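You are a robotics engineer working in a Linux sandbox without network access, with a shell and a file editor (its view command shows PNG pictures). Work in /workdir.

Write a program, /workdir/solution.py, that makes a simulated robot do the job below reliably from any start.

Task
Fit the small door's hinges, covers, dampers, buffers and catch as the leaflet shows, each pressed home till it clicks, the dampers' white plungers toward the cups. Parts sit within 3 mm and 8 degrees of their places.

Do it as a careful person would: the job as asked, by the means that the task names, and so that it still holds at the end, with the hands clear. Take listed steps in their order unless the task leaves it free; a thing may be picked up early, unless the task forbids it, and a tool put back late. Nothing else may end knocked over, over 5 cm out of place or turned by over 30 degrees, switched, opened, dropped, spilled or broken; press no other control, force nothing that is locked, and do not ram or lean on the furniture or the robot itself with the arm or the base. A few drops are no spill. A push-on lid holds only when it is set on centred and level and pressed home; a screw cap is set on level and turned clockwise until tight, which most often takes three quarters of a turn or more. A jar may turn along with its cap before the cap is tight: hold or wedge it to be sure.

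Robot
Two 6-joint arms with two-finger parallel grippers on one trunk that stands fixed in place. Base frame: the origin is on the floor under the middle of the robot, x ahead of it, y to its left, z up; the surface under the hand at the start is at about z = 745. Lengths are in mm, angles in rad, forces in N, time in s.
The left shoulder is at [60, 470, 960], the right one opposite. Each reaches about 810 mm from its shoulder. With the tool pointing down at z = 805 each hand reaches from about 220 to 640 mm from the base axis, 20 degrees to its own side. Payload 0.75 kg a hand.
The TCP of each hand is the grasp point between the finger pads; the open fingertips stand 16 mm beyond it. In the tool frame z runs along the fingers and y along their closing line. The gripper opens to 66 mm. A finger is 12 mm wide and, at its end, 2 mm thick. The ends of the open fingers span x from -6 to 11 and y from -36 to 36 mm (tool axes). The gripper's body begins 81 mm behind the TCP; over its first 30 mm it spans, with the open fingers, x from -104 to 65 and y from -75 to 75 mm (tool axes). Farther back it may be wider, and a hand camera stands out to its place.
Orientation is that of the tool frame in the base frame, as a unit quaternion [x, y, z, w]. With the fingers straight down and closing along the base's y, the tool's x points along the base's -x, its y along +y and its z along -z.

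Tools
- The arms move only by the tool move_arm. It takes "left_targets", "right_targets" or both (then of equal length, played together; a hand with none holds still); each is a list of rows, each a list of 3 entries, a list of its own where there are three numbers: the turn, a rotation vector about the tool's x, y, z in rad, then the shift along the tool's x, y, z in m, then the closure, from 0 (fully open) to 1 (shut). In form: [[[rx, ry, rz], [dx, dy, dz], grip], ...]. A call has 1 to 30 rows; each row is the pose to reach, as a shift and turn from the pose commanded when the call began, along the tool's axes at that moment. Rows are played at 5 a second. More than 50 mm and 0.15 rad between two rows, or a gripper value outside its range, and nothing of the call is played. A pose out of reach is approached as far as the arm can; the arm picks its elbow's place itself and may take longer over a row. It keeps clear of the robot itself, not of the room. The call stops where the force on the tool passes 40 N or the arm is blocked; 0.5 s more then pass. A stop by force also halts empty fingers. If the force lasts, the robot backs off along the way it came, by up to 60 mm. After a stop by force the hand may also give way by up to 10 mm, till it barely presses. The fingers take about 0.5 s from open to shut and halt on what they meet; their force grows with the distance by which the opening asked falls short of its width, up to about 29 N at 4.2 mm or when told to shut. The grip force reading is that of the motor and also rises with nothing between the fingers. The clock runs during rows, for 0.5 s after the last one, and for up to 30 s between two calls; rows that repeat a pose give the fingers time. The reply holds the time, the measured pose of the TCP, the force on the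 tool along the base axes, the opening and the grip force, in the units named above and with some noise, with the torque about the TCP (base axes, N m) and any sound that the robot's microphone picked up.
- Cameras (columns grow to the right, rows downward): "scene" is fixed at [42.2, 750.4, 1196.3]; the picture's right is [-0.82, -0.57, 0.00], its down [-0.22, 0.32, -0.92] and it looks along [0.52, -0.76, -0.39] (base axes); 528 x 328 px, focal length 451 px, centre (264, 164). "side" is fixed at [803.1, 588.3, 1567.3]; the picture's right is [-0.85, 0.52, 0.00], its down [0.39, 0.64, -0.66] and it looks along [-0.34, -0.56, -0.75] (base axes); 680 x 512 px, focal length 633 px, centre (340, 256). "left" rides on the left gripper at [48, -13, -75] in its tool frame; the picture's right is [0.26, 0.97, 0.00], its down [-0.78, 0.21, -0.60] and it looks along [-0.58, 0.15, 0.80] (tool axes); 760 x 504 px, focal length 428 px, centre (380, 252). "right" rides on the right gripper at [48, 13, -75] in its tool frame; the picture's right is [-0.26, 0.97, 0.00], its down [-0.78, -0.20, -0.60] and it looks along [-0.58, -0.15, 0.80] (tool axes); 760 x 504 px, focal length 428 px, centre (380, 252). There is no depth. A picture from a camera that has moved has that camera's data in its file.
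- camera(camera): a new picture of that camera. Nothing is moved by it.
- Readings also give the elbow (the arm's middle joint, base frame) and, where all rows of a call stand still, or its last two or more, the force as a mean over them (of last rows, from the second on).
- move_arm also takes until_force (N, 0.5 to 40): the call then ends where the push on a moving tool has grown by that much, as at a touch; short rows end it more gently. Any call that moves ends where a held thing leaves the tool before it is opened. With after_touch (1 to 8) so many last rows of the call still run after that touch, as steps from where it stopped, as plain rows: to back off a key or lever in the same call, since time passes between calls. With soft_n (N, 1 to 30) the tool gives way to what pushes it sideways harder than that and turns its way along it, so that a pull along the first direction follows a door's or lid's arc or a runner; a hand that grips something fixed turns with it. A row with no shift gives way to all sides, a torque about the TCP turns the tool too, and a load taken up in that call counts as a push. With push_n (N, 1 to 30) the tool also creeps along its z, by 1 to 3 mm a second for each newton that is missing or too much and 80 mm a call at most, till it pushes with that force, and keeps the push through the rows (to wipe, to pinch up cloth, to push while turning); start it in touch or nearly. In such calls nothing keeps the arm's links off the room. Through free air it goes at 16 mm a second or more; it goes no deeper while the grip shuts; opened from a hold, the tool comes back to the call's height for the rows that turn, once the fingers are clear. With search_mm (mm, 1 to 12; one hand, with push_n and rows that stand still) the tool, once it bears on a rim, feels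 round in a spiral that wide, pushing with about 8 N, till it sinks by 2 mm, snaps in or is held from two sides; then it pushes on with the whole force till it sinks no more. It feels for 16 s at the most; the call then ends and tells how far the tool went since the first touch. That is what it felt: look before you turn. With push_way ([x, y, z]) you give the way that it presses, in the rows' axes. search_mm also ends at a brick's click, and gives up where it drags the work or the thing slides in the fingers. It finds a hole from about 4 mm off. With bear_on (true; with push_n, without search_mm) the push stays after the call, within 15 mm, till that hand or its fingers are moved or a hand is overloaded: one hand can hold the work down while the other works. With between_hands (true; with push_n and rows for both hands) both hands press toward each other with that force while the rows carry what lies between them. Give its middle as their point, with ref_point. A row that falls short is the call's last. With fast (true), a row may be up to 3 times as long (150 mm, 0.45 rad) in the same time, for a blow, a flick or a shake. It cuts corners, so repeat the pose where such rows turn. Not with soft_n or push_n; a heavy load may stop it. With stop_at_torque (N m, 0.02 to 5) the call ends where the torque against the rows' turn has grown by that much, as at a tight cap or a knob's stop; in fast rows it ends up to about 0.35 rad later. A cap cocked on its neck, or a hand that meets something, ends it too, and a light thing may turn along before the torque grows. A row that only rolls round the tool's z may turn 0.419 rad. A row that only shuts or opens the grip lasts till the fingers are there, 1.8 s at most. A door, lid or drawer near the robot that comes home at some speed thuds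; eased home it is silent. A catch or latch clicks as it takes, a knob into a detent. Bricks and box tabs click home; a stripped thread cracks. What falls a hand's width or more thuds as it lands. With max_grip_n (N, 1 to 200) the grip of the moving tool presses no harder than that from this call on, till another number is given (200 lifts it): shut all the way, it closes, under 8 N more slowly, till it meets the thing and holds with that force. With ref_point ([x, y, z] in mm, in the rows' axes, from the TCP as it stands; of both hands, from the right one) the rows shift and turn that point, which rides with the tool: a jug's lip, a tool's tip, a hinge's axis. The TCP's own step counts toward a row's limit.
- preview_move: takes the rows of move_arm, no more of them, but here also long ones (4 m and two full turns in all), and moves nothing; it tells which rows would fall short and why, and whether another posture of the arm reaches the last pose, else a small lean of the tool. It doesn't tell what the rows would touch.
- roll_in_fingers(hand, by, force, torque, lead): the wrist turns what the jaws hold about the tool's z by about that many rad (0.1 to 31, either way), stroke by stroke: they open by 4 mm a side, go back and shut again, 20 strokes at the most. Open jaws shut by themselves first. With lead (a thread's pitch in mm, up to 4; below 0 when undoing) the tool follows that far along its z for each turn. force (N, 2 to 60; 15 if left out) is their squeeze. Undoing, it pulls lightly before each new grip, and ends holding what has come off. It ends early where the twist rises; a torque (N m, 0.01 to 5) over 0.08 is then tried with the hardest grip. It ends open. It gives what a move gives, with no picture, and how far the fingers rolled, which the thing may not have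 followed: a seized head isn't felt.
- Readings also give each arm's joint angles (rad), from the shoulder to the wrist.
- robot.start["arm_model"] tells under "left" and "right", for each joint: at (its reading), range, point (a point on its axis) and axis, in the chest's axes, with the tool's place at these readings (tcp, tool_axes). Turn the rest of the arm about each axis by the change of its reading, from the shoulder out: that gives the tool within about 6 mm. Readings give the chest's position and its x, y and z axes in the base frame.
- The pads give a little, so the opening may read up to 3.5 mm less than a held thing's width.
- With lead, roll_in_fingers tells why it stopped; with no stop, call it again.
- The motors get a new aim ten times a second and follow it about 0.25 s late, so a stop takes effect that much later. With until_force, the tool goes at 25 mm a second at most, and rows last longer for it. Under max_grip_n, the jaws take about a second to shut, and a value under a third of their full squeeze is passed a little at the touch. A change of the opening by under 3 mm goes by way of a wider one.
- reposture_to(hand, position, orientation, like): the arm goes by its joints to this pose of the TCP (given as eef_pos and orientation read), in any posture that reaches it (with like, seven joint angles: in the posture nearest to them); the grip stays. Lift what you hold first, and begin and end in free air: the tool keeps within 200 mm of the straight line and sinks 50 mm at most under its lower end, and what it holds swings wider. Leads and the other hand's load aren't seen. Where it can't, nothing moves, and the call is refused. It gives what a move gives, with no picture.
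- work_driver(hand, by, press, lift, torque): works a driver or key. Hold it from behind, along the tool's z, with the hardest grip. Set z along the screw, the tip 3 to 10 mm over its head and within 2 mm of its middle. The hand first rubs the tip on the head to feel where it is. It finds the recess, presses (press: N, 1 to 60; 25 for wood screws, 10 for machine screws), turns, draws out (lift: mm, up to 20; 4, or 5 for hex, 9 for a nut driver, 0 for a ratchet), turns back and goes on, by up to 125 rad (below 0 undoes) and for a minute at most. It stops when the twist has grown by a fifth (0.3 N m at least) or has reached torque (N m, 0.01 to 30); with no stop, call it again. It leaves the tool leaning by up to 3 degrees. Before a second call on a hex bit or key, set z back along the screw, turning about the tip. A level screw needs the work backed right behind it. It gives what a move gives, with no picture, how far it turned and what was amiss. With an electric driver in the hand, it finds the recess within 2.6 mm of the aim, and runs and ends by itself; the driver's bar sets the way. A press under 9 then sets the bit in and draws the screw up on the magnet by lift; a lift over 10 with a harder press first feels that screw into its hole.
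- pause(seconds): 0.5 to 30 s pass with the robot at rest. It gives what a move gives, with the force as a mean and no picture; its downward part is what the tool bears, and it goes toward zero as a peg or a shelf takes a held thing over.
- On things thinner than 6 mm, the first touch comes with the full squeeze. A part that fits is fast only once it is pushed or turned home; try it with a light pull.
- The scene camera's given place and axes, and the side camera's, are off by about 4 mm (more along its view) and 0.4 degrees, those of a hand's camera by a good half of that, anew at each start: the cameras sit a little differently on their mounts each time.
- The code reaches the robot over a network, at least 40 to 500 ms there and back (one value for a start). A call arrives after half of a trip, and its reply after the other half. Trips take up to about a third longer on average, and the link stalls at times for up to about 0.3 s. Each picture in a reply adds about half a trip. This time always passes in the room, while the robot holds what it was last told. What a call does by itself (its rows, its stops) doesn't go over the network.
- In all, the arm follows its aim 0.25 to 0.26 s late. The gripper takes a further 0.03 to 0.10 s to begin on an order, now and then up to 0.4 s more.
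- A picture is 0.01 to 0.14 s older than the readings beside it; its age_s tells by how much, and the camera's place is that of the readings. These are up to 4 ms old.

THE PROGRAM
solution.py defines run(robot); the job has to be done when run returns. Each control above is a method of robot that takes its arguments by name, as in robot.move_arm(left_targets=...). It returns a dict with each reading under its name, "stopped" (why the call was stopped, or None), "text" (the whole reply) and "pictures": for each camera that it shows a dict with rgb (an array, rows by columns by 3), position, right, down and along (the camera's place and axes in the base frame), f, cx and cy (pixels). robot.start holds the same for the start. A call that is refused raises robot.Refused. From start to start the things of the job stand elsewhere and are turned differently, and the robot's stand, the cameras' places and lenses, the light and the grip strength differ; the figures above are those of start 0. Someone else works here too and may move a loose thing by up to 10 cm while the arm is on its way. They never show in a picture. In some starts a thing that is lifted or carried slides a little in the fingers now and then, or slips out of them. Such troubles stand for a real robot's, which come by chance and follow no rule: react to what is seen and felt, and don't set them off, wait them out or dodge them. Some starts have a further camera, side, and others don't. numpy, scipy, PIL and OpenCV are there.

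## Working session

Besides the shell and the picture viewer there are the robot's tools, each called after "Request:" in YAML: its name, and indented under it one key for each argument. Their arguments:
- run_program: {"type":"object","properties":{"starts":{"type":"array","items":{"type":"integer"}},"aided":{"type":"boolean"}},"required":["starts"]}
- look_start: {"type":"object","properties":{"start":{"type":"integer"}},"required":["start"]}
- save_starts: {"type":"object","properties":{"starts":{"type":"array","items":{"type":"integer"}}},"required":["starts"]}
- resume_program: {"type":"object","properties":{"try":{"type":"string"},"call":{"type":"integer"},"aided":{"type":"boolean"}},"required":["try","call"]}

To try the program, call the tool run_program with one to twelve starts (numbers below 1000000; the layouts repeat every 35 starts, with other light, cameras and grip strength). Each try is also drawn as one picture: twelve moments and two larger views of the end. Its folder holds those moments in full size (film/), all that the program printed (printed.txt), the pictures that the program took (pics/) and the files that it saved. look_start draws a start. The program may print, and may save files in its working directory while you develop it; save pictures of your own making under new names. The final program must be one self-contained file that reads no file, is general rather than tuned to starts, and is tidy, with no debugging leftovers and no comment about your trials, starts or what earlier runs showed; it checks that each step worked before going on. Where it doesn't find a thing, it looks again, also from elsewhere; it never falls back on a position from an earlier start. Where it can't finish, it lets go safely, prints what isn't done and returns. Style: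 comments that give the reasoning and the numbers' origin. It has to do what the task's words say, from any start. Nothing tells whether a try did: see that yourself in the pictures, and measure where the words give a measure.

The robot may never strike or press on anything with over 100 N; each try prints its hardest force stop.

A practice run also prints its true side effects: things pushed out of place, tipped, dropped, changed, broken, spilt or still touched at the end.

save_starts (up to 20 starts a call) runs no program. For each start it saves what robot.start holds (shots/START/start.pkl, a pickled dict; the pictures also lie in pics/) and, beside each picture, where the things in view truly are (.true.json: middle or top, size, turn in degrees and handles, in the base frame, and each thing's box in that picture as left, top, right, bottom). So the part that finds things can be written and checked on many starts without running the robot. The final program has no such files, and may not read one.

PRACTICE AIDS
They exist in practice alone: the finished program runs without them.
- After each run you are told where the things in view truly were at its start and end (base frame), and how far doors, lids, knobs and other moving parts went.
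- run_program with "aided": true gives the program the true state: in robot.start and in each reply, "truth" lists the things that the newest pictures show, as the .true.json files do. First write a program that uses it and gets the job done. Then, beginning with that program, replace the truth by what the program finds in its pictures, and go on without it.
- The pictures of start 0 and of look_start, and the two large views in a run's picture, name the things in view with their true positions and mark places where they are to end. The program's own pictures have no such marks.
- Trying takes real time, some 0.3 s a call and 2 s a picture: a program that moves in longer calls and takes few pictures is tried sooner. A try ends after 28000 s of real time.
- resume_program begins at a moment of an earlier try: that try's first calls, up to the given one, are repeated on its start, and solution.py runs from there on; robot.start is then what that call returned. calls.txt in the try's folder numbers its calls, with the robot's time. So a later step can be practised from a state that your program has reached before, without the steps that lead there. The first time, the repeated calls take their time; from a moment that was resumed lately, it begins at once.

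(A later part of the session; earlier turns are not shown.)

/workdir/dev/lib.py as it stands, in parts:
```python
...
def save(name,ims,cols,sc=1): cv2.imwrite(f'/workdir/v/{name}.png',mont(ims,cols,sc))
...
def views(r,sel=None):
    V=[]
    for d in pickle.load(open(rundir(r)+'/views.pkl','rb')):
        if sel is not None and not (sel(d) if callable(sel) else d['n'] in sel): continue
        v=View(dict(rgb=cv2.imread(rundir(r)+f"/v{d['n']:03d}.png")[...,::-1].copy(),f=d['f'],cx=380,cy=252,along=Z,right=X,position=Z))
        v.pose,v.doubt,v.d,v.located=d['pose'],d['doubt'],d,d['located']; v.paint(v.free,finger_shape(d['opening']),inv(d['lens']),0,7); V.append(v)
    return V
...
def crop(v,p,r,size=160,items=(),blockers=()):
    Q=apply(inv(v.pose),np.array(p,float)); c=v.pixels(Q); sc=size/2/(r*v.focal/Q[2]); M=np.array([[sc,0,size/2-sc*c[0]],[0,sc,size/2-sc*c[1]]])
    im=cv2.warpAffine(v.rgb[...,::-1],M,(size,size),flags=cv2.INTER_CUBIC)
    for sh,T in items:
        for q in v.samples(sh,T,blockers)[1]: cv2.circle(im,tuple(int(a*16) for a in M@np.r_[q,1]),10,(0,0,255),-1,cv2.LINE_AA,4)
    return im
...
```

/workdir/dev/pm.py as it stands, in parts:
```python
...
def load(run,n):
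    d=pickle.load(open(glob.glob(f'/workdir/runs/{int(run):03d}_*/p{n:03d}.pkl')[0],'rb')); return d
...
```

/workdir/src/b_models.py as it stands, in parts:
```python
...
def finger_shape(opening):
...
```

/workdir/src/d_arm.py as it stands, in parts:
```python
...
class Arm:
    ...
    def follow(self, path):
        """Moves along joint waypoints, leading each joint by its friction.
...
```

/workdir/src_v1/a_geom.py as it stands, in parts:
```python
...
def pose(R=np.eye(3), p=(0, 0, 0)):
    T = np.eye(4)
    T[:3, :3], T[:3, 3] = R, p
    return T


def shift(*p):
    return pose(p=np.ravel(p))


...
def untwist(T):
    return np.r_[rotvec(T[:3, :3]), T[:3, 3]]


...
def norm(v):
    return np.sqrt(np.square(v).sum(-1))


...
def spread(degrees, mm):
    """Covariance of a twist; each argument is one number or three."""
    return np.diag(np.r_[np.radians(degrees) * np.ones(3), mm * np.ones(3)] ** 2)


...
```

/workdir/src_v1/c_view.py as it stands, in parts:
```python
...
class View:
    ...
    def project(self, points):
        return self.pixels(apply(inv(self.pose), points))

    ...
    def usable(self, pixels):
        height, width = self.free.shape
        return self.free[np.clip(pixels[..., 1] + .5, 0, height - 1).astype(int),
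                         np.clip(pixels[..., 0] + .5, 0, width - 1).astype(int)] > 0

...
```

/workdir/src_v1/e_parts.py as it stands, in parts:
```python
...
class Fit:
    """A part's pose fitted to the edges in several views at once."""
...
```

```bash
cd /workdir && awk '/== cover 110 0/,/== damper 110 0/' runs/018_start19/log.txt | awk '/\* hold/,0' | sed 's/np.float64//g' | cut -c1-130; awk '/== catch 0 0/,0' runs/018_start19/log.txt | awk '/\* hold/,0' | grep -v low | sed 's/np.float64//g' | cut -c1-130
```

```text
 * hold cover [0.94 0.71] [87. 43.] [ 0.01 -0.67 -0.71] deg [0.5 0.2 0.2] [0.14 0.23 0.3 ] 16.0
     low 4.8 [0.38 1.58] [ 0.5  0.2 -0.7] F [ 2.6 -0.7 -0.2] u [ 0 -1  2  2 -1 -1]
     low 4.8 [ 0.45 -0.25] [ 0.3  0.8 -0.1] F [-3.2  2.5  1.6] u [-2 20 -5  3 -3  2]
     low 5.0 [ 0.33 -0.57] [ 0.4  0.2 -0.6] F [-2.5  2.   0.1] u [ 1 19 -6 -3  3 -2]
     low 4.7 [ 0.33 -0.48] [ 0.4  0.2 -0.3] F [-1.7  2.2  1.9] u [-2 21 -6  3 -3  2]
     low 3.7 [ 2.8  -0.71] [ 0.5  0.9 -0.2] F [0.6 0.6 0.5] u [-2 22 -6  3 -3  0]
     low 2.5 [0.27 0.  ] [ 0.2  0.3 -0.1] F [0.7 0.1 0.7] u [-2 20 -6 -2  3 -2]
     low 2.4 [0.17 0.1 ] [ 0.2  0.3 -0.1] F [0.4 0.4 1.2] u [-2 22 -6 -2 -2 -2]
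     low 2.2 [0.17 0.1 ] [ 0.2  0.3 -0.1] F [ 0.3 -0.6  1.4] u [-2 22 -6 -3 -2 -2]
     low 1.8 [-0.06  0.27] [ 0.3  0.2 -0.1] F [0.  1.1 2.1] u [-2 22 -6 -1 -2 -2]
     low 1.4 [-0.06  0.37] [ 0.3  0.2 -0.1] F [1.  2.1 1.2] u [-2 22 -6  3 -3 -2]
     low 0.9 [0.14 0.03] [ 0.1  0.2 -0.1] F [0.6 1.4 1.3] u [-2 21 -6  3 -3 -2]
     low -0.2 [-0.16  0.13] [ 0.1  0.  -0.2] F [0.6 1.7 1.9] u [-2 20 -6 -1 -3 -1]
     low 2.1 [-0.16  0.13] [ 0.1  0.  -0.2] F [0.6 1.7 1.9] u [-2 20 -6 -1 -3 -1]
     low 1.6 [0.   0.22] [ 0.1  0.  -0.4] F [-1.3  2.2  3. ] u [-2 21 -6 -1 -3  2]
     low 1.3 [0.34 0.05] [ 0.   0.1 -0.4] F [-0.7  1.3  4.8] u [-2 22 -4 -3 -3  2]
     prs 1.5 sank 0.27 F [0.9 0.4 9.8] at [-62.54 109.2    3.08] 16.0
     prs 1.5 sank 0.04 F [0.5 0.6 9.6] at [-62.51 108.85   3.04] 16.0
     prs 3.0 sank 0.21 F [ 2.1  0.  13.3] at [-62.05 108.55   2.84] 16.0
     prs 4.5 sank 0.14 F [-0.1  1.8 16.7] at [-61.7  108.09   2.69] 16.0
 * inserted cover 0 1.1 set() [-1.3   1.91  0.69] deg [ 0.5  0.6 -0. ]
  look 28 cover 110 0 left 155 0.83 res [ 0.01  0.02 -0.02] [ 0.11 -0.13  0.09]
  look 29 cover 110 0 right 237 0.91 res [-0.01  0.    0.05] [ 0.06 -0.08 -0.06]
 * RESULT cover set() [0.95 0.66] [-0.98  3.05  2.55] deg [-1.6 -1.1 -0.7]
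== damper 110 0 calls 138 cpu 16
 * hold catch [0.83 0.66] [99. 36.] [0.99 0.12 1.07] deg [ 0.5 -0.1  0. ] [0.23 0.16 0.14] 19.4
     prs 1.5 sank 0.10 F [-2.8  1.5  0.2] at [72.87  0.43  7.03] 19.4
     prs 3.0 sank 0.30 F [ 1.6 -1.4  0.9] at [72.87  0.43  6.73] 19.4
     prs 4.5 sank 1.00 F [ 0.2 -0.2  2.3] at [72.99  0.46  5.73] 19.4
     prs 4.5 sank 1.50 F [ 0.4 -0.3  2.2] at [72.99  0.26  4.23] 19.4
     prs 4.5 sank 1.29 F [ 2.9 -3.2  1.7] at [72.72  0.73  2.94] 19.4
     prs 4.5 sank 0.40 F [ 2.8 -2.7  2. ] at [72.72  0.73  2.54] 19.4
     prs 4.5 sank 0.30 F [ 1.  -1.4  2.1] at [72.43  0.63  2.25] 19.4
     prs 6.0 sank 1.42 F [-1.9  1.   4.8] at [72.8   0.49  0.83] 19.4
     prs 6.0 sank -0.01 F [-3.2  1.9  6.3] at [72.91  0.43  0.84] 19.4
     prs 1.5 sank -0.67 F [-3.5  2.4  2.3] at [73.17  0.12  1.52] 19.4
     prs 3.0 sank 0.00 F [-2.7  1.4  2.3] at [73.19  0.06  1.51] 19.4
     prs 4.5 sank 0.20 F [-2.   0.4  4.1] at [73.19  0.06  1.31] 19.4
     prs 6.0 sank 0.71 F [-3.2  1.7  6.2] at [73.17  0.32  0.6 ] 19.4
     prs 6.0 sank 0.00 F [-5.   2.6  5.8] at [73.16  0.32  0.6 ] 19.4
     prs 7.5 sank 0.08 F [-0.8  0.2  8.9] at [73.46  0.24  0.52] 19.4
     prs 9.0 sank 0.01 F [-2.2  1.8 11.3] at [73.49  0.2   0.51] 19.4
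     prs 10.5 sank 0.10 F [-7.   5.  13.6] at [73.59  0.2   0.41] 19.4
     prs 12.0 sank -0.00 F [-2.   1.2 15.8] at [73.6   0.09  0.41] 19.4
 * inserted catch 0 0.8 set() [0.4  0.46 0.41] deg [ 0.4  0.6 -0.3]
  look 65 catch 0 0 left 117 0.97 res [-0.    0.03 -0.03] [ 0.05 -0.07  0.06]
  look 66 catch 0 0 right 201 0.83 res [-0.   -0.02 -0.01] [-0.13 -0.05  0.06]
 * RESULT catch set() [0.9 0.7] [0.06 0.2  0.01] deg [ 0.3 -2.5  1.6]
== end calls 406 cpu 33
```

```bash
cd /workdir && cat > dev/t.py <<'EOF'
from lib import *
ims=[]
for r,ns,y in (((18,34),(44,45,46,47),-110),((18,19),(26,27,28,29),110),((18,7),None,-110)):
    V=views(r,ns) if ns else views(r,lambda d:d['label'].startswith('cover'))[-4:]
    for v in V: ims.append(crop(v,(-63,y,4),48,380,[(COVER.shape,inv(v.pose)@shift(-63,y,2))]))
save('t',ims,4)
EOF
cd dev && python t.py
```

```text
(no output)
```

View /workdir/v/t.png

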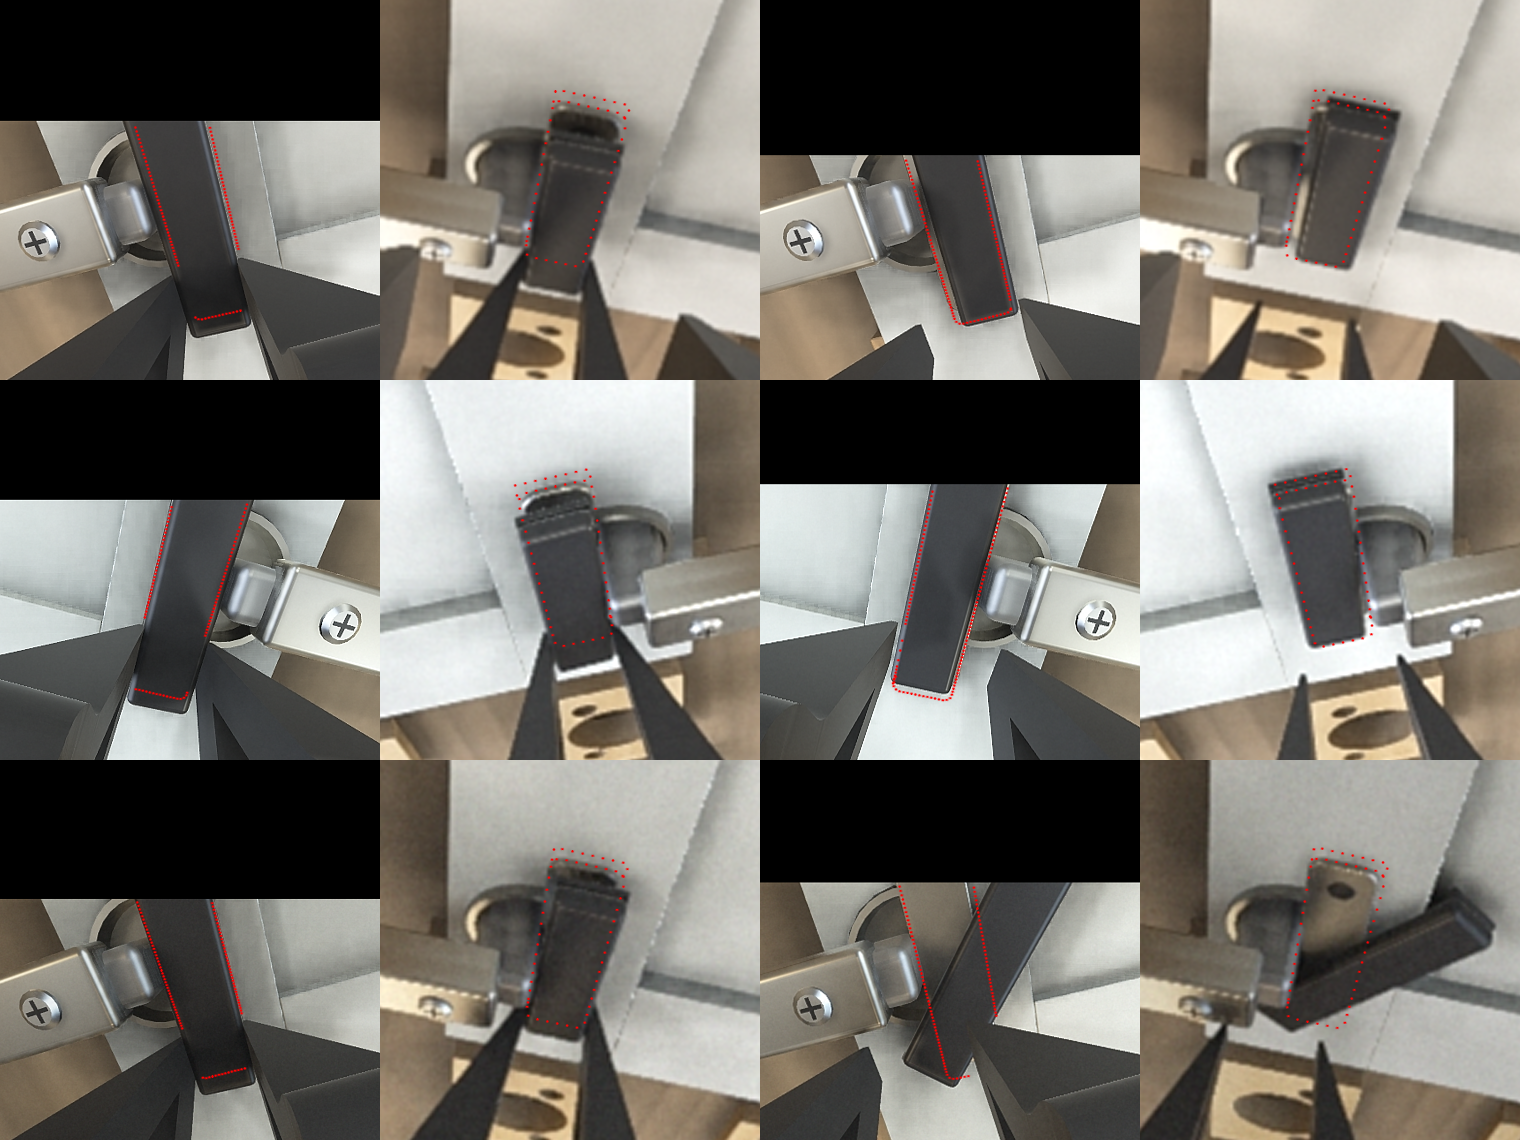

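```bash
cd /workdir && ls v | tr '\n' ' '; grep -n -i "snap\|pop" runs/009_start*/log.txt | head -20; ls runs | tr '\n' ' '; for s in 7 34; do awk '/== buffer 155 0/,0' runs/018_start$s/log.txt | grep -E "prs|==|heard" | cut -c1-100 | awk '{a[NR]=$0} END{for(i=1;i<=NR;i++) if (a[i]~/==/ || a[i+1]~/==|heard/ || a[i+2]~/==|heard/ || a[i]~/heard/|| i==NR) print a[i]}'; done
```

```text
a.png b.png cal.pkl cams5.pkl fit_buffer.pkl fit_catch.pkl fit_damper.pkl fit_hinge.pkl jig5.pkl o1.txt o2.txt t.png runs/009_start29/log.txt:115:   >> None ["left joints allow a turn about the tool's z of: [0.698, -5.236]", 'heard: snap']
runs/009_start29/log.txt:210:   >> None ["right joints allow a turn about the tool's z of: [5.585, -0.524]", 'heard: snap']
runs/009_start7/log.txt:109:   >> None ["right joints allow a turn about the tool's z of: [5.411, -0.524]", 'heard: snap']
runs/009_start7/log.txt:124:   >> None ["right joints allow a turn about the tool's z of: [5.411, -0.524]", 'heard: pop']
runs/009_start7/log.txt:187:   >> None ["right joints allow a turn about the tool's z of: [0.873, -5.061]", 'heard: snap']
runs/009_start7/log.txt:308:   >> None ["right joints allow a turn about the tool's z of: [5.411, -0.524]", 'heard: snap']
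runs/009_start7/log.txt:319:   >> None ["right joints allow a turn about the tool's z of: [5.411, -0.524]", 'heard: pop']
003_start30 004_start0 005_start0 006_start0 007_start5 008_start1 008_start11 008_start17 008_start2 008_start20 008_start23 008_start25 008_start28 008_start3 008_start4 008_start6 008_start9 009_start29 009_start7 010_start7 011_start7 012_start1 012_start29 012_start7 013_start29 013_start7 014_start29 014_start7 015_start29 015_start7 016_start29 016_start7 017_start29 017_start7 018_start19 018_start29 018_start34 018_start7 == buffer 155 0 calls 278 cpu 25
     prs 3.0 sank 0.09 F [-3.   1.2 11.9] at [ 73.84 154.89   1.77] 12.1
     prs 4.5 sank 0.11 F [-1.6  0.3 16.1] at [ 73.98 154.9    1.66] 12.1
== buffer -155 0 calls 346 cpu 32
     prs 1.5 sank -0.00 F [-2.2 -0.9  1.3] at [  72.59 -155.84    2.97] 12.3
     prs 3.0 sank 1.19 F [0.7 1.  2.1] at [  72.49 -155.92    1.78] 12.3
   >> ['heard: snap']
     prs 3.0 sank 1.09 F [2.3 2.  5. ] at [  72.94 -155.64    0.68] 12.3
== catch 0 0 calls 407 cpu 37
     prs 4.5 sank 1.35 F [3.  2.5 1.8] at [71.75 -1.    1.79] 19.4
     prs 4.5 sank 0.33 F [2.9 2.1 2.4] at [71.72 -1.15  1.46] 19.4
   >> ['heard: snap']
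     prs 6.0 sank 1.17 F [-1.1 -0.5  5.2] at [72.11 -0.92  0.29] 19.4
== end calls 479 cpu 39
== buffer 155 0 calls 400 cpu 23
     prs 7.5 sank 0.01 F [-4.2  2.  12.7] at [ 73.07 155.01   1.5 ] 12.4
     prs 9.0 sank 0.17 F [-1.1  0.6 17.2] at [ 73.29 154.97   1.33] 12.4
== buffer -155 0 calls 461 cpu 28
     prs 3.0 sank 0.05 F [-1.5 -1.2 13. ] at [  74.37 -154.25    0.91] 12.2
     prs 4.5 sank -0.02 F [-5.9 -2.6 14.2] at [  74.54 -154.13    0.93] 12.2
== catch 0 0 calls 512 cpu 30
== catch 0 1 calls 520 cpu 31
== catch 0 2 calls 525 cpu 32
== catch 0 3 calls 525 cpu 32
== end calls 528 cpu 33
```

```bash
cd /workdir && ls runs/003_start30/pics runs/004_start0/pics runs/006_start0/pics | grep -v json | tr '\n' ' '; tail -25 runs/018_start19/calls.txt | cut -c1-200; grep -c . runs/018_start19/calls.txt; cat mont.py
```

```text
runs/003_start30/pics: 000_left.png 000_right.png 000_scene.png 000_side.png  runs/004_start0/pics: 000_left.png 000_right.png 000_scene.png 000_side.png 003_left.png 006_left.png 008_left.png 010_left.png 013_left.png 015_left.png 017_right.png 020_right.png  runs/006_start0/pics: 000_left.png 000_right.png 000_scene.png 000_side.png 018_right.png 020_right.png 023_right.png 025_right.png 028_right.png 030_right.png 033_right.png 035_right.png 037_right.png 040_right.png 042_right.png 044_right.png 047_right.png 049_right.png 052_right.png 054_right.png 056_right.png 059_right.png 061_right.png 064_right.png 066_right.png 068_right.png 071_right.png 073_right.png 076_right.png 078_right.png 081_right.png 083_right.png 085_right.png 088_right.png 090_right.png 096_right.png 103_right.png 447 628.1 s move_arm
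448 629.5 s move_arm
449 631.0 s move_arm
450 632.2 s move_arm
451 633.5 s move_arm
452 634.9 s move_arm
453 636.1 s move_arm
454 637.6 s move_arm
455 638.8 s move_arm
456 640.7 s move_arm
457 641.9 s move_arm
458 643.4 s move_arm
459 644.9 s move_arm
460 646.1 s move_arm
461 647.6 s move_arm
462 649.0 s move_arm
463 650.5 s move_arm
464 651.9 s move_arm
465 654.2 s move_arm
466 656.2 s move_arm
467 658.5 s move_arm
468 658.6 s camera
469 658.8 s camera
470 662.9 s move_arm
471 667.0 s move_arm
471
import sys,cv2,numpy as np
def mont(ims,cols,scale=1.0):
    ims=[cv2.resize(i,None,fx=scale,fy=scale,interpolation=cv2.INTER_AREA if scale<1 else cv2.INTER_CUBIC) for i in ims]
    h=max(i.shape[0] for i in ims); w=max(i.shape[1] for i in ims)
    rows=(len(ims)+cols-1)//cols
    M=np.zeros((rows*h,cols*w,3),np.uint8)
    for k,i in enumerate(ims):
        M[k//cols*h:k//cols*h+i.shape[0],k%cols*w:k%cols*w+i.shape[1]]=i
    return M
if __name__=='__main__':
    out,cols,scale=sys.argv[1],int(sys.argv[2]),float(sys.argv[3])
    ims=[]
    for f in sys.argv[4:]:
        i=cv2.imread(f); cv2.putText(i,f[-32:],(4,14),0,0.5,(0,0,255),1); ims.append(i)
    cv2.imwrite(out,mont(ims,cols,scale))
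```

```bash
cd /workdir && python mont.py v/t.png 4 .5 runs/004_start0/pics/0[0-2][0-9]_{left,right}.png
```

```text
(no output)
```

View /workdir/v/t.png

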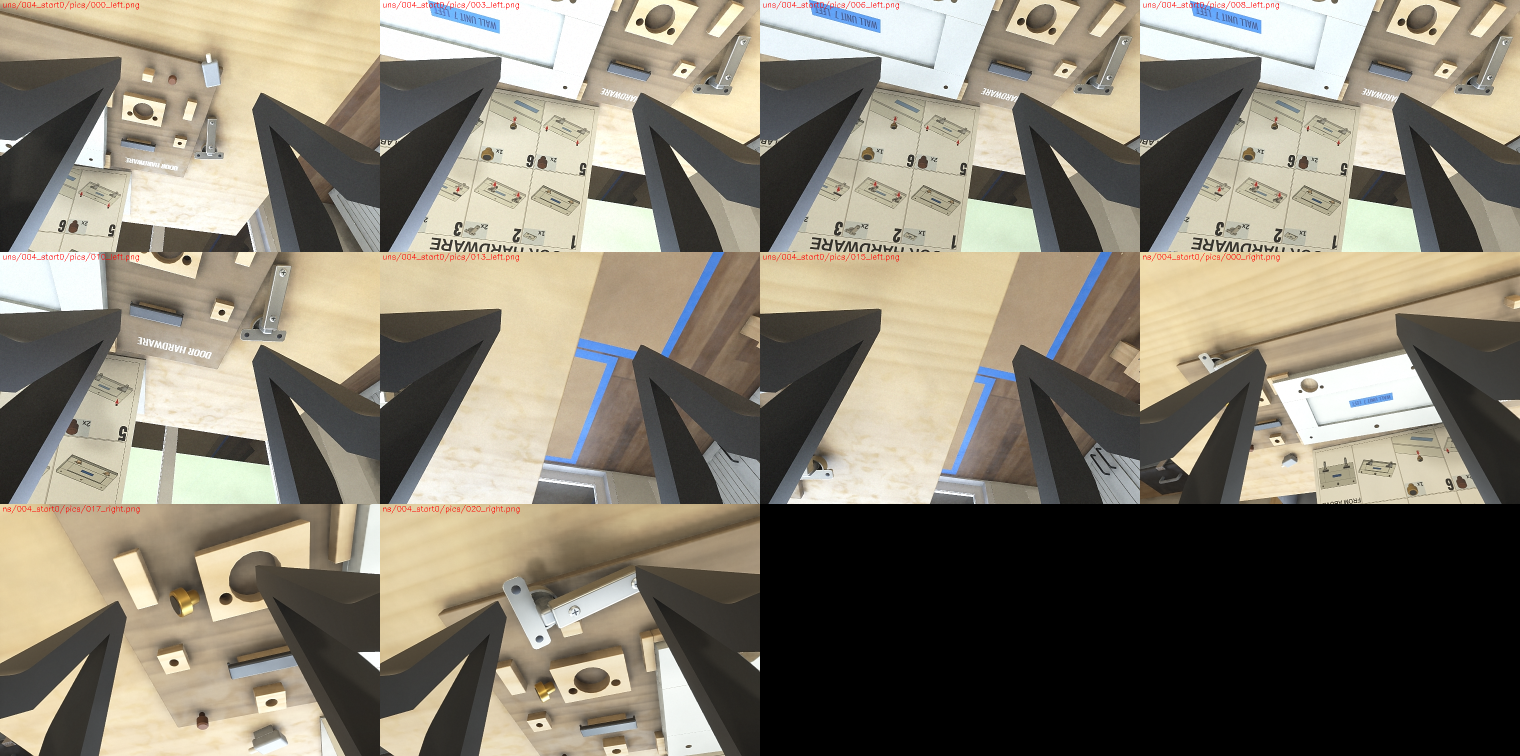

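```bash
cd /workdir && cat src/e_parts.py && cat > dev/t.py <<'EOF'
from lib import *
def fmt(T): e=untwist(T); return f'{e[3:]} deg {np.degrees(e[:3]).round(1)}'
def go(r,kind,T,first,others):
    V=[v for v in views(r,lambda d:d['n']>=first) if v.usable(v.project(T[:3,3])) and norm(v.pose[:3,3]-T[:3,3])<260 and v.located]
    for v in V:
        v.blockers=[(k.shape,inv(v.pose)@S) for k,S in others]+[(JIG,inv(v.pose))]
        for h,(t,o,_) in v.d['tools'].items():
            if h!=v.d['h']: v.blockers+=[(finger_shape(o),inv(v.pose)@t),(BODY,inv(v.pose)@t)]
    f=Fit(kind,T,V,(2,1.4,1,.7,.5),(T,spread(6,3)))
    print(r,kind.name,[v.d['n'] for v in V],(f.matched/f.total).round(2),fmt(f.pose))
H=lambda y:(HINGE,shift(CUP_X,y,.5))
go((18,34),COVER,shift(-60,-110,2),46,[H(-110)])
go((18,34),HINGE,shift(CUP_X,-110,.5),46,[(COVER,shift(-60,-110,2))])
go((18,34),DAMPER,shift(-118,-110,26.3),61,[H(-110)])
go((18,19),DAMPER,shift(-118,110,26.3),36,[H(110)])
go((18,7),DAMPER,shift(-118,-110,26.3),50,[H(-110)])
EOF
cd dev && python t.py
```

```text
# ----------------------------------------------------------- finding parts

class Fit:
    """A part's pose fitted to the edges in several views at once."""

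    def __init__(self, kind, first, views, reaches, prior=None):
        """reaches are in mm; prior is a pose and the covariance of a twist in that pose's frame."""
        expected, doubt = prior or (first, None)
        about = adjoint(shift(-kind.middle))
        if doubt is None:
            information = about.T @ np.linalg.inv(spread([20, 20, 1 if kind.axial else 20], kind.radius / 2)) @ about
        else:
            information = np.linalg.inv(doubt)
        self.kind, self.pose = kind, first
        slack = [np.zeros(6) for _ in views]      # each camera may give a little, as far as it is in doubt
        for reach in reaches:
            normal = information.copy()
            side = information @ untwist(inv(self.pose) @ expected) * (doubt is not None)
            self.matched, self.total, kept = np.zeros(len(views)), np.zeros(len(views)), []
            for i, view in enumerate(views):
                T = twist(slack[i]) @ inv(view.pose) @ self.pose
                pixels = np.clip(reach * view.focal / max(apply(T, kind.middle)[2], 50), 2, 16)
                rows, offset, weight, self.total[i] = view.measure(
                    kind.shape, T, pixels, view.blockers if reach < 1.5 else ())
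                self.matched[i] = weight @ np.exp(-.5 * offset ** 2)
                weighted = rows.T * (.7 * weight * robust(offset, max(.6 * pixels, 1.2)))
                stiff, A = np.linalg.inv(view.doubt), adjoint(T)
                own = weighted @ rows
                give = np.linalg.inv(own + stiff)
                pull = weighted @ offset - stiff @ slack[i]
                normal += A.T @ (own - own @ give @ own) @ A
                side = side + A.T @ (weighted @ offset - own @ give @ pull)
                kept.append((give, pull, own @ A))
            step = np.linalg.solve(normal, side)
            slack = [s + give @ (pull - coupling @ step) for s, (give, pull, coupling) in zip(slack, kept)]
            self.pose = self.pose @ twist(step)
        self.doubt = np.linalg.inv(normal)
        self.share = self.matched.sum() / max(self.total.sum(), 1)
        self.merit = self.matched.sum() - .3 * self.total.sum()

    @property
    def middle(self):
        return apply(self.pose, self.kind.middle)


def edge_channels(view, point, cells, mm):
    """Eight maps round a point, one per direction of edge, in cells of mm; the jig's own edges count little."""
    image, scale = view.crop(view.image, point, 4 * cells, mm / 4)
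    gx, gy = (cv2.Scharr(image, -1, *d) / 32 / min(scale, 1) for d in ((1, 0), (0, 1)))
    gx, gy = (2 * g - g.mean(2, keepdims=True) for g in (gx, gy))      # a change of hue counts double
    xx, yy, xy = (gx * gx).mean(2), (gy * gy).mean(2), (gx * gy).mean(2)
    strength, way = np.hypot(xx - yy, 2 * xy), np.arctan2(2 * xy, xx - yy) / 2
    free = view.crop(cv2.erode(view.free, np.ones((5, 5))), point, 4 * cells, mm / 4)[0]
    lines = view.crop(view.backdrop()[1].astype('f4'), point, 4 * cells, mm / 4)[0]
    strength = strength / (strength + 12) * free * (1 - .75 * lines)
    maps = [(strength * np.cos(way - k * np.pi / 8) ** 12).reshape(cells, 4, cells, 4).max((1, 3)) for k in range(8)]
    maps = np.array([cv2.GaussianBlur(m.astype('f4'), (0, 0), .7) for m in maps])
    return maps - .6 * maps.mean(0)


def search(kind, views, point, span, tries=10):
    """The best pose of a part of this kind whose middle is within span mm of the point, or None.

    Outlines of the part in every attitude are slid over each view; the places
    on which the views agree are fitted properly and compared.
    """
    views = [v for v in views if v.usable(v.project(point))]
    if len(views) < 2:
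        return None
    mm = kind.radius / 14
    reach = int(span / mm) + 2
    cells, wide = 2 * (reach + 19) + 1, 2 * reach + 1
    steps = np.arange(2 - reach, reach - 1) * mm
    offsets = np.array(list(itertools.product(steps, steps, steps)))
    offsets = offsets[(norm(offsets) <= span + mm) & (np.abs(point[2] + offsets[:, 2] - 2) < 32)]
    scores, places = [], []
    for view in views:
        seen, R = apply(inv(view.pose), point), view.pose[:3, :3].T

        def cell(offset):
            return (view.pixels(seen + offset) - view.pixels(seen)) * seen[2] / view.focal / mm

        points, tangents = kind.outlines(unit(view.pose[:3, 3] - point) @ kind.turns)
        turned = (R @ kind.turns).transpose(0, 2, 1)
        at = cell(points @ turned)
        along = cell((points + .1 * tangents) @ turned) - at
        way = np.round(np.arctan2(along[..., 0], -along[..., 1]) * 8 / np.pi).astype(int) % 8
        at = np.clip(np.round(at), -19, 19).astype(int) + 19
        windows = np.lib.stride_tricks.sliding_window_view(edge_channels(view, point, cells, mm), (wide, wide), (1, 2))
        windows = np.ascontiguousarray(windows * 400).astype('i2')
        scores.append(sum(windows[way[:, k], at[:, k, 1], at[:, k, 0]] for k in range(64)).reshape(len(at), -1))
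        place = np.clip(np.round(cell(offsets @ R.T)), -reach, reach).astype(int) + reach
        places.append(place[:, 1] * wide + place[:, 0])
    likely = np.argsort(-sum(s.max(1).astype(int) for s in scores))[:500]
    joint = sum(s[likely][:, place].astype('f4') for s, place in zip(scores, places))
    guesses = []
    for i in np.argsort(-joint.max(1)):
        R, middle = kind.turns[likely[i]], point + offsets[joint[i].argmax()]
        guess = pose(R, middle - R @ kind.middle)
        if -3 * mm < jig_distance(apply(guess, kind.corners)).min() < 3 * mm + 6 and \
                not any(alike(kind, guess, other, 2.5 * mm, 22) for other in guesses):
            guesses.append(guess)
        if len(guesses) == tries:
            break
    fits = sorted((Fit(kind, g, views, mm * np.array([2, 2, 1.3, .8, .5, .3])) for g in guesses), key=lambda f: -f.merit)
    fits = [Fit(kind, f.pose, views, (1.4, 1.4, 1, .8, .5)) for f in fits[:3]]
    return max(fits, key=lambda f: f.merit, default=None)


def apart(kind, a, b):
    """How far apart two poses of a part are, in mm and degrees, its symmetry allowed for."""
    if kind.axial:
        degrees = angle(a[:3, 2], b[:3, 2])
    else:
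        degrees = min(np.degrees(norm(rotvec(a[:3, :3].T @ b[:3, :3] @ turn(Z, yaw))))
                      for yaw in ((0, 180) if kind is COVER else (0,)))
    return norm(apply(a, kind.middle) - apply(b, kind.middle)), degrees


def alike(kind, a, b, mm, degrees):
    return all(np.less(apart(kind, a, b), (mm, degrees)))
(18, 34) cover [46, 51, 60, 62, 77, 79] [0.94 0.85 0.59 0.98 0.74 0.78] [ -61.03 -110.54    3.17] deg [ 0.2  0.9 -0.3]
(18, 34) hinge [46, 51, 60, 62, 77, 79] [0.35 0.62 0.22 0.37 0.23 0.22] [ -71.87 -110.13    0.74] deg [ 0.3 -0.7 -0. ]
(18, 34) damper [62] [0.88] [-118.99 -109.85   27.32] deg [-0.2  1.3 -0. ]
(18, 19) damper [36, 43, 45] [0.94 0.76 0.7 ] [-118.31  110.27   26.37] deg [ 0.2  0.7 -0. ]
(18, 7) damper [62, 64] [0.72 0.74] [-119.07 -110.17   26.82] deg [-0.4  0.8 -0.5]
```

```bash
cd /workdir && cat > dev/t.py <<'EOF'
from lib import *
ims=[]
V=views((18,34),(46,47,51,60,62,77,79,61))
for v in V: ims.append(crop(v,(-61,-110,4),42,380,[(COVER.shape,inv(v.pose)@shift(-60,-110,2))]))
save('t',ims,4)
EOF
cd dev && python t.py
```

```text
(no output)
```

View /workdir/v/t.png

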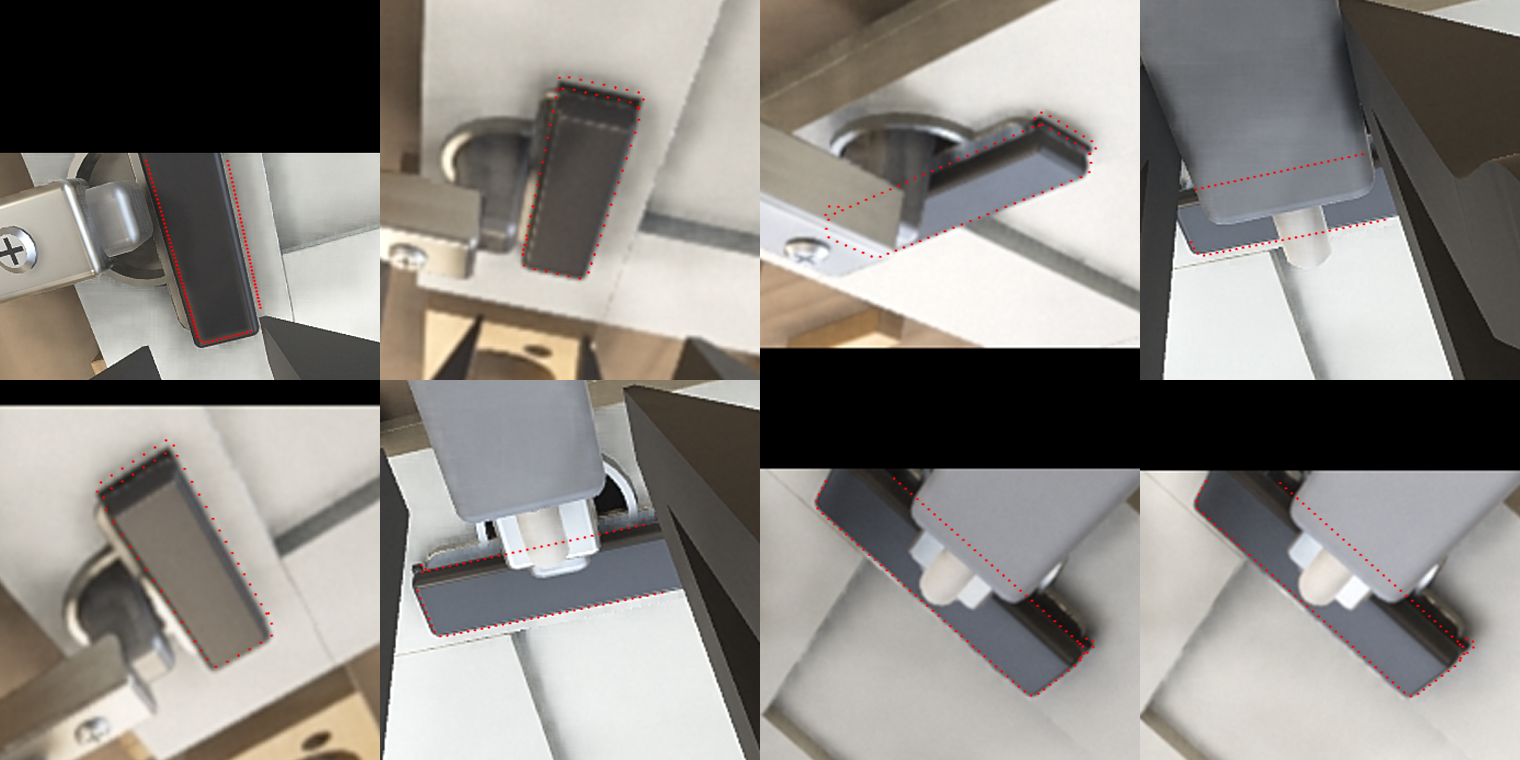

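```bash
cd /workdir && awk '/== cover -110 0/,/== damper -110 0/' runs/018_start7/log.txt | awk '/\* hold/,0' | sed 's/np.float64//g' | cut -c1-110 | grep -v look | tail -32; cat > dev/t.py <<'EOF'
from lib import *
S=pickle.load(open('/workdir/runs/018_start7/steps.pkl','rb'))
L=[s for s in S if s[1].startswith('cover')][-6:]
for n,l,k,q0,a0,a1,q1,F,t in L: print(n,k,'daim',((a1-a0)*1000).round(),'dq',((q1-q0)*1000).round(),F,t)
EOF
cd dev; python t.py
```

```text
     low 1.3 [-0.01 -0.12] [-0.1  0.2 -0. ] F [-0.4 -3.1  2.3] u [ 2 19 -2  3 -3  2]
     low 1.3 [0.27 0.3 ] [-0.2  0.2  0.1] F [-0.1 -3.   2.6] u [ 2 21 -3  2 -2  2]
     low 3.4 [0.34 0.65] [-0.1  0.3  0.4] F [-1.1 -2.4  4. ] u [ 1 22 -3  0 -1  2]
     low 3.3 [0.49 1.03] [ 0.   0.2 -0. ] F [-2.8 -4.3  6.1] u [-2 20 -6  3  3 -2]
     low 2.9 [1.23 1.25] [-0.1  0.3  0.1] F [-0.2 -2.5 10.5] u [-2 22  4 -3 -3 -2]
     low 2.6 [1.28 1.19] [-0.3  0.5 -0.1] F [ 4.1  1.3 13.8] u [-2 22  6 -3 -3 -2]
     low 2.7 [0.27 0.23] [-0.1  0.2  0.3] F [5.  2.4 7.7] u [-2 22  4  0  3  2]
     low 2.7 [ 0.19 -0.03] [-0.1  0.1  0.4] F [2.9 0.1 7.2] u [-2 22  3  1 -3 -2]
     prs 1.5 sank 0.09 F [ 1.1 -0.4  9.6] at [ -63.07 -110.32    4.81] 16.1
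 * inserted cover 0 2.8 set() [0.07 0.32 2.81] deg [-0.4 -0.1  0.3]
 * hold cover [0.93 0.63] [89. 45.] [-0.3   0.99 -0.8 ] deg [-1.6 -0.1 -1.3] [0.14 0.26 0.3 ] 16.1
     low 1.0 [ 0.28 -4.12] [-0.8 -0.3  1.5] F [ 4.7 -0.1  1.1] u [0 0 0 0 1 0]
     low 0.8 [ 0.28 -4.29] [-0.4  0.1  1. ] F [ 1.7 -1.8  0.2] u [ 2  1 -6 -3  3 -2]
     low 1.2 [-0.02 -3.02] [-0.1  0.5 -0.1] F [-0.6 -3.8  0.3] u [ 2  0 -6 -3 -3 -2]
     low 2.6 [-0.04 -0.02] [-0.2  0.5  0.2] F [-0.3 -4.3 -1.2] u [ 2 -2 -6  3  3  2]
     low -0.1 [0.12 0.76] [-0.4  0.3  0.4] F [-0.1 -1.5  1.6] u [-2 22 -5  3  3 -2]
     low -0.6 [0.03 0.78] [-0.4  0.1  0.3] F [ 2.1 -0.4  1.8] u [-2 20 -3 -3  3 -2]
     low -0.6 [0.11 0.76] [-0.4  0.3  0.2] F [ 1.9 -1.   2.7] u [ 2 21 -6 -3 -3  0]
     low -0.5 [-0.14  0.27] [-0.1  0.1  0. ] F [ 2.9 -0.2  0. ] u [ 2 19 -6 -3  3 -1]
     low 1.8 [-0.14  0.27] [-0.1  0.1  0. ] F [ 2.9 -0.2  0. ] u [ 2 19 -6 -3  3 -1]
     low 1.1 [-0.22 -0.24] [ 0.2  0.1 -0.1] F [ 1.8 -0.8  1.9] u [-2 18 -4 -3  3 -2]
     low 1.3 [0.58 0.36] [-0.1  0.3 -0.3] F [ 0.5 -2.8  3.9] u [-2 20 -4  3 -3 -2]
     low 1.2 [0.63 0.2 ] [-0.2  0.2 -0.1] F [ 0.4 -2.1  5.4] u [-1 20 -5  1  3  2]
     low 1.2 [0.6  0.18] [-0.1  0.1  0.1] F [ 1.7 -0.7  6. ] u [ 2 20 -3  2  3  2]
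     low 1.2 [0.5  0.18] [-0.1  0.1  0.1] F [ 2.8 -0.4  5.5] u [ 2 20 -4  2  3  2]
     prs 1.5 sank 0.10 F [ 4.4 -0.6 10.8] at [ -62.5  -109.73    2.99] 16.1
     prs 1.5 sank -0.08 F [ 4.  -0.6 11.3] at [ -62.49 -109.68    3.07] 16.1
     prs 3.0 sank 0.10 F [ 3.5 -0.9 12.1] at [ -62.55 -109.68    2.97] 16.1
     prs 4.5 sank 0.02 F [ 3.3 -1.3 14.6] at [ -62.53 -109.81    2.95] 16.1
 * inserted cover 1 1.0 set() [-0.47 -0.19  0.95] deg [-0.3  0.3 -0.4]
 * RESULT cover set() [0.28 0.5 ] [ 0.45  1.98 -2.43] deg [-0.8 -0.2  1.5]
== damper -110 0 calls 211 cpu 24
right 3 daim [ 0.  0.  0.  0. -0. -0.] dq [-1. -1.  2.  3. -3. -3.] [ 3.95 -0.63 11.34] 349.3
right 3 daim [ 0.  5.  2.  1. -1. -1.] dq [ 0. -0.  1. -0. -0.  2.] [ 3.51 -0.94 12.09] 350.6
right 3 daim [ 0.  5.  2. -0. -0. -0.] dq [ 1. -2.  4. -2. -5.  4.] [ 3.26 -1.3  14.62] 351.8
right 3 daim [ -0. -36.  -1.   0.  -3.   5.] dq [-1. -1. -0.  2.  3. -0.] [ 2.2 -1.1  2.9] 353.1
right 5 daim [0. 0. 0. 0. 0. 0.] dq [ 6.  0.  1.  3.  6. -2.] [1.43 0.25 0.25] 355.4
right 8 daim [  5. -42. -14.   1.  64.   5.] dq [  8. -35.  -3.  -1.  58.   2.] [ 0.2 -0.9 -1. ] 357.6
```

```bash
cd /workdir && awk '/== damper 110 0/,0' runs/018_start29/log.txt | grep -v "   low" | cut -c1-420 | tail -14; ls runs/018_start29/film; cat > dev/t.py <<'EOF'
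from lib import *
F=pickle.load(open('/workdir/runs/018_start29/follow.pkl','rb'))
for n,l,q0,path,q1,load in F[-9:]: print(n,l,q0,'->',path[-1],len(path),q1-path[-1],load)
EOF
cd dev; python t.py; cat tp.py
```

```text
 * move left 0.1 True 143 leans 5.0 5.0
  look 36 damper 110 0 left 147 0.91 res [-0.01 -0.    0.02] [-0.03  0.05 -0.01]
 * last look [ 75.  63.  72. 126.] [ 97.  73.  89. 134.] [-0.04 -0.04  0.01] deg [-0.   0.  -0.1]
 * closed 23.8 24.4 [ 1.99 -0.56  1.34] deg [-0.1  0.5  0.2]
   >> ['right hand out of reach, approached as far as the arm can: row 6 (row 6: the arm would meet the other arm; short by 8.0 mm and 0.035 rad)', 'the left wrist leant on something, up to 6 N']
SETBACK the arm fell short
   >> ['the left wrist leant on something, up to 4 N']
   >> ['the left wrist leant on something, up to 4 N']
   >> ['the left wrist leant on something, up to 8 N']
== damper 110 1 calls 181 cpu 19
   >> ['the left wrist leant on something, up to 8 N']
  look 37 damper 110 1 left 174 0.79 res [ 0.   -0.02  0.04] [ 0.03 -0.04 -0.  ]
  look 38 damper 110 1 left 246 0.82 res [-0.    0.06 -0.06] [ 0.13 -0.12 -0.14]
  look 39 damper 110 1 left 166 0.84 res [-0.03  0.06 -0.03] [0.08 0.19 0.07]
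00_0s.png
01_18s.png
02_36s.png
03_70s.png
04_88s.png
05_107s.png
06_126s.png
07_148s.png
08_179s.png
09_226s.png
10_266s.png
11_304s.png
left damper 110 0 [-0.45  0.74  1.57 -0.05  0.89  0.36] -> [-0.45  0.71  1.57 -0.05  0.93  0.36] 4 [-0.   -0.01  0.    0.    0.   -0.  ] True
left damper 110 0 [-0.45  0.7   1.57 -0.05  0.93  0.36] -> [-0.45  0.69  1.57 -0.05  0.95  0.36] 1 [ 0. -0.  0. -0. -0.  0.] True
left damper 110 0 [-0.45  0.69  1.57 -0.05  0.95  0.36] -> [-0.85  1.02  0.78 -0.02  1.27  2.26] 1 [ 0.    0.01  0.   -0.    0.01  0.  ] True
left damper 110 0 [-0.84  1.03  0.78 -0.02  1.28  2.26] -> [-0.84  1.01  0.75 -0.02  1.34  2.27] 5 [ 0.01  0.    0.02  0.   -0.01 -0.01] False
left damper 110 1 [-0.84  1.01  0.76 -0.02  1.33  2.26] -> [-0.84  0.99  0.73 -0.02  1.37  2.26] 2 [-0.    0.   -0.01 -0.   -0.   -0.  ] False
left damper 110 1 [-0.84  1.    0.72 -0.02  1.37  2.26] -> [-0.72  0.89  0.8  -0.21  1.32  2.41] 1 [-0.    0.   -0.02 -0.    0.01  0.  ] False
right damper 110 1 [ 0.78  0.77  1.19  0.41  1.09 -0.82] -> [ 0.25 -0.06  1.83  0.01  1.4   0.26] 1 [ 0.02  0.   -0.01 -0.01  0.01  0.  ] False
left damper 110 1 [-0.73  0.89  0.78 -0.22  1.33  2.41] -> [-0.82  0.74  1.06 -0.09  1.14  0.02] 1 [-0.   -0.01  0.01  0.   -0.    0.  ] False
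left damper 110 1 [-0.82  0.73  1.07 -0.08  1.14  0.02] -> [-1.11  0.65  1.44  0.75  0.79 -2.54] 1 [-0.    0.   -0.01 -0.01  0.01 -0.  ] False
from dbg import *
class R:
    def __init__(s,n): s.start=start(n)
def offline(n):
    Cell.note=lambda *k:None
    c=Job(R(n),shift(door(n))); D=door(n)
    return c
if __name__=='__main__':
    c=offline(7)
    for k,T in ((HINGE,pose(turn(Z,50)@turn(Y,-21),[-170,-230,-5])),(BUFFER,pose(turn(Y,180),[-100,330,-9.5])),(DAMPER,pose(turn(X,90),[-120,400,-18.8])),(DAMPER,pose(turn(X,180),[-120,400,-17.8])),(CATCH,pose(turn(Y,180),[-100,400,-22]))):
        p=Part(k,T); c.parts=[p]; seat=[S for kk,S in SEATS if kk is k][0]
        for i in range(3):
            t=time.time(); m=c.plan(p,seat)
            if not m: print(k.name,None); break
            p.pose=m.target@inv(GRASPS[k].tools[m.grasp]); print(k.name,m.arm.name,round(m.cost,1),m.seating,angle(m.source[:3,2],-Z).round(),angle(m.target[:3,2],-Z).round(),GRASPS[k].widths[m.grasp],p.pose[2,:3],p.pose[:3,3],round(time.time()-t,1))
            if m.seating: break
```

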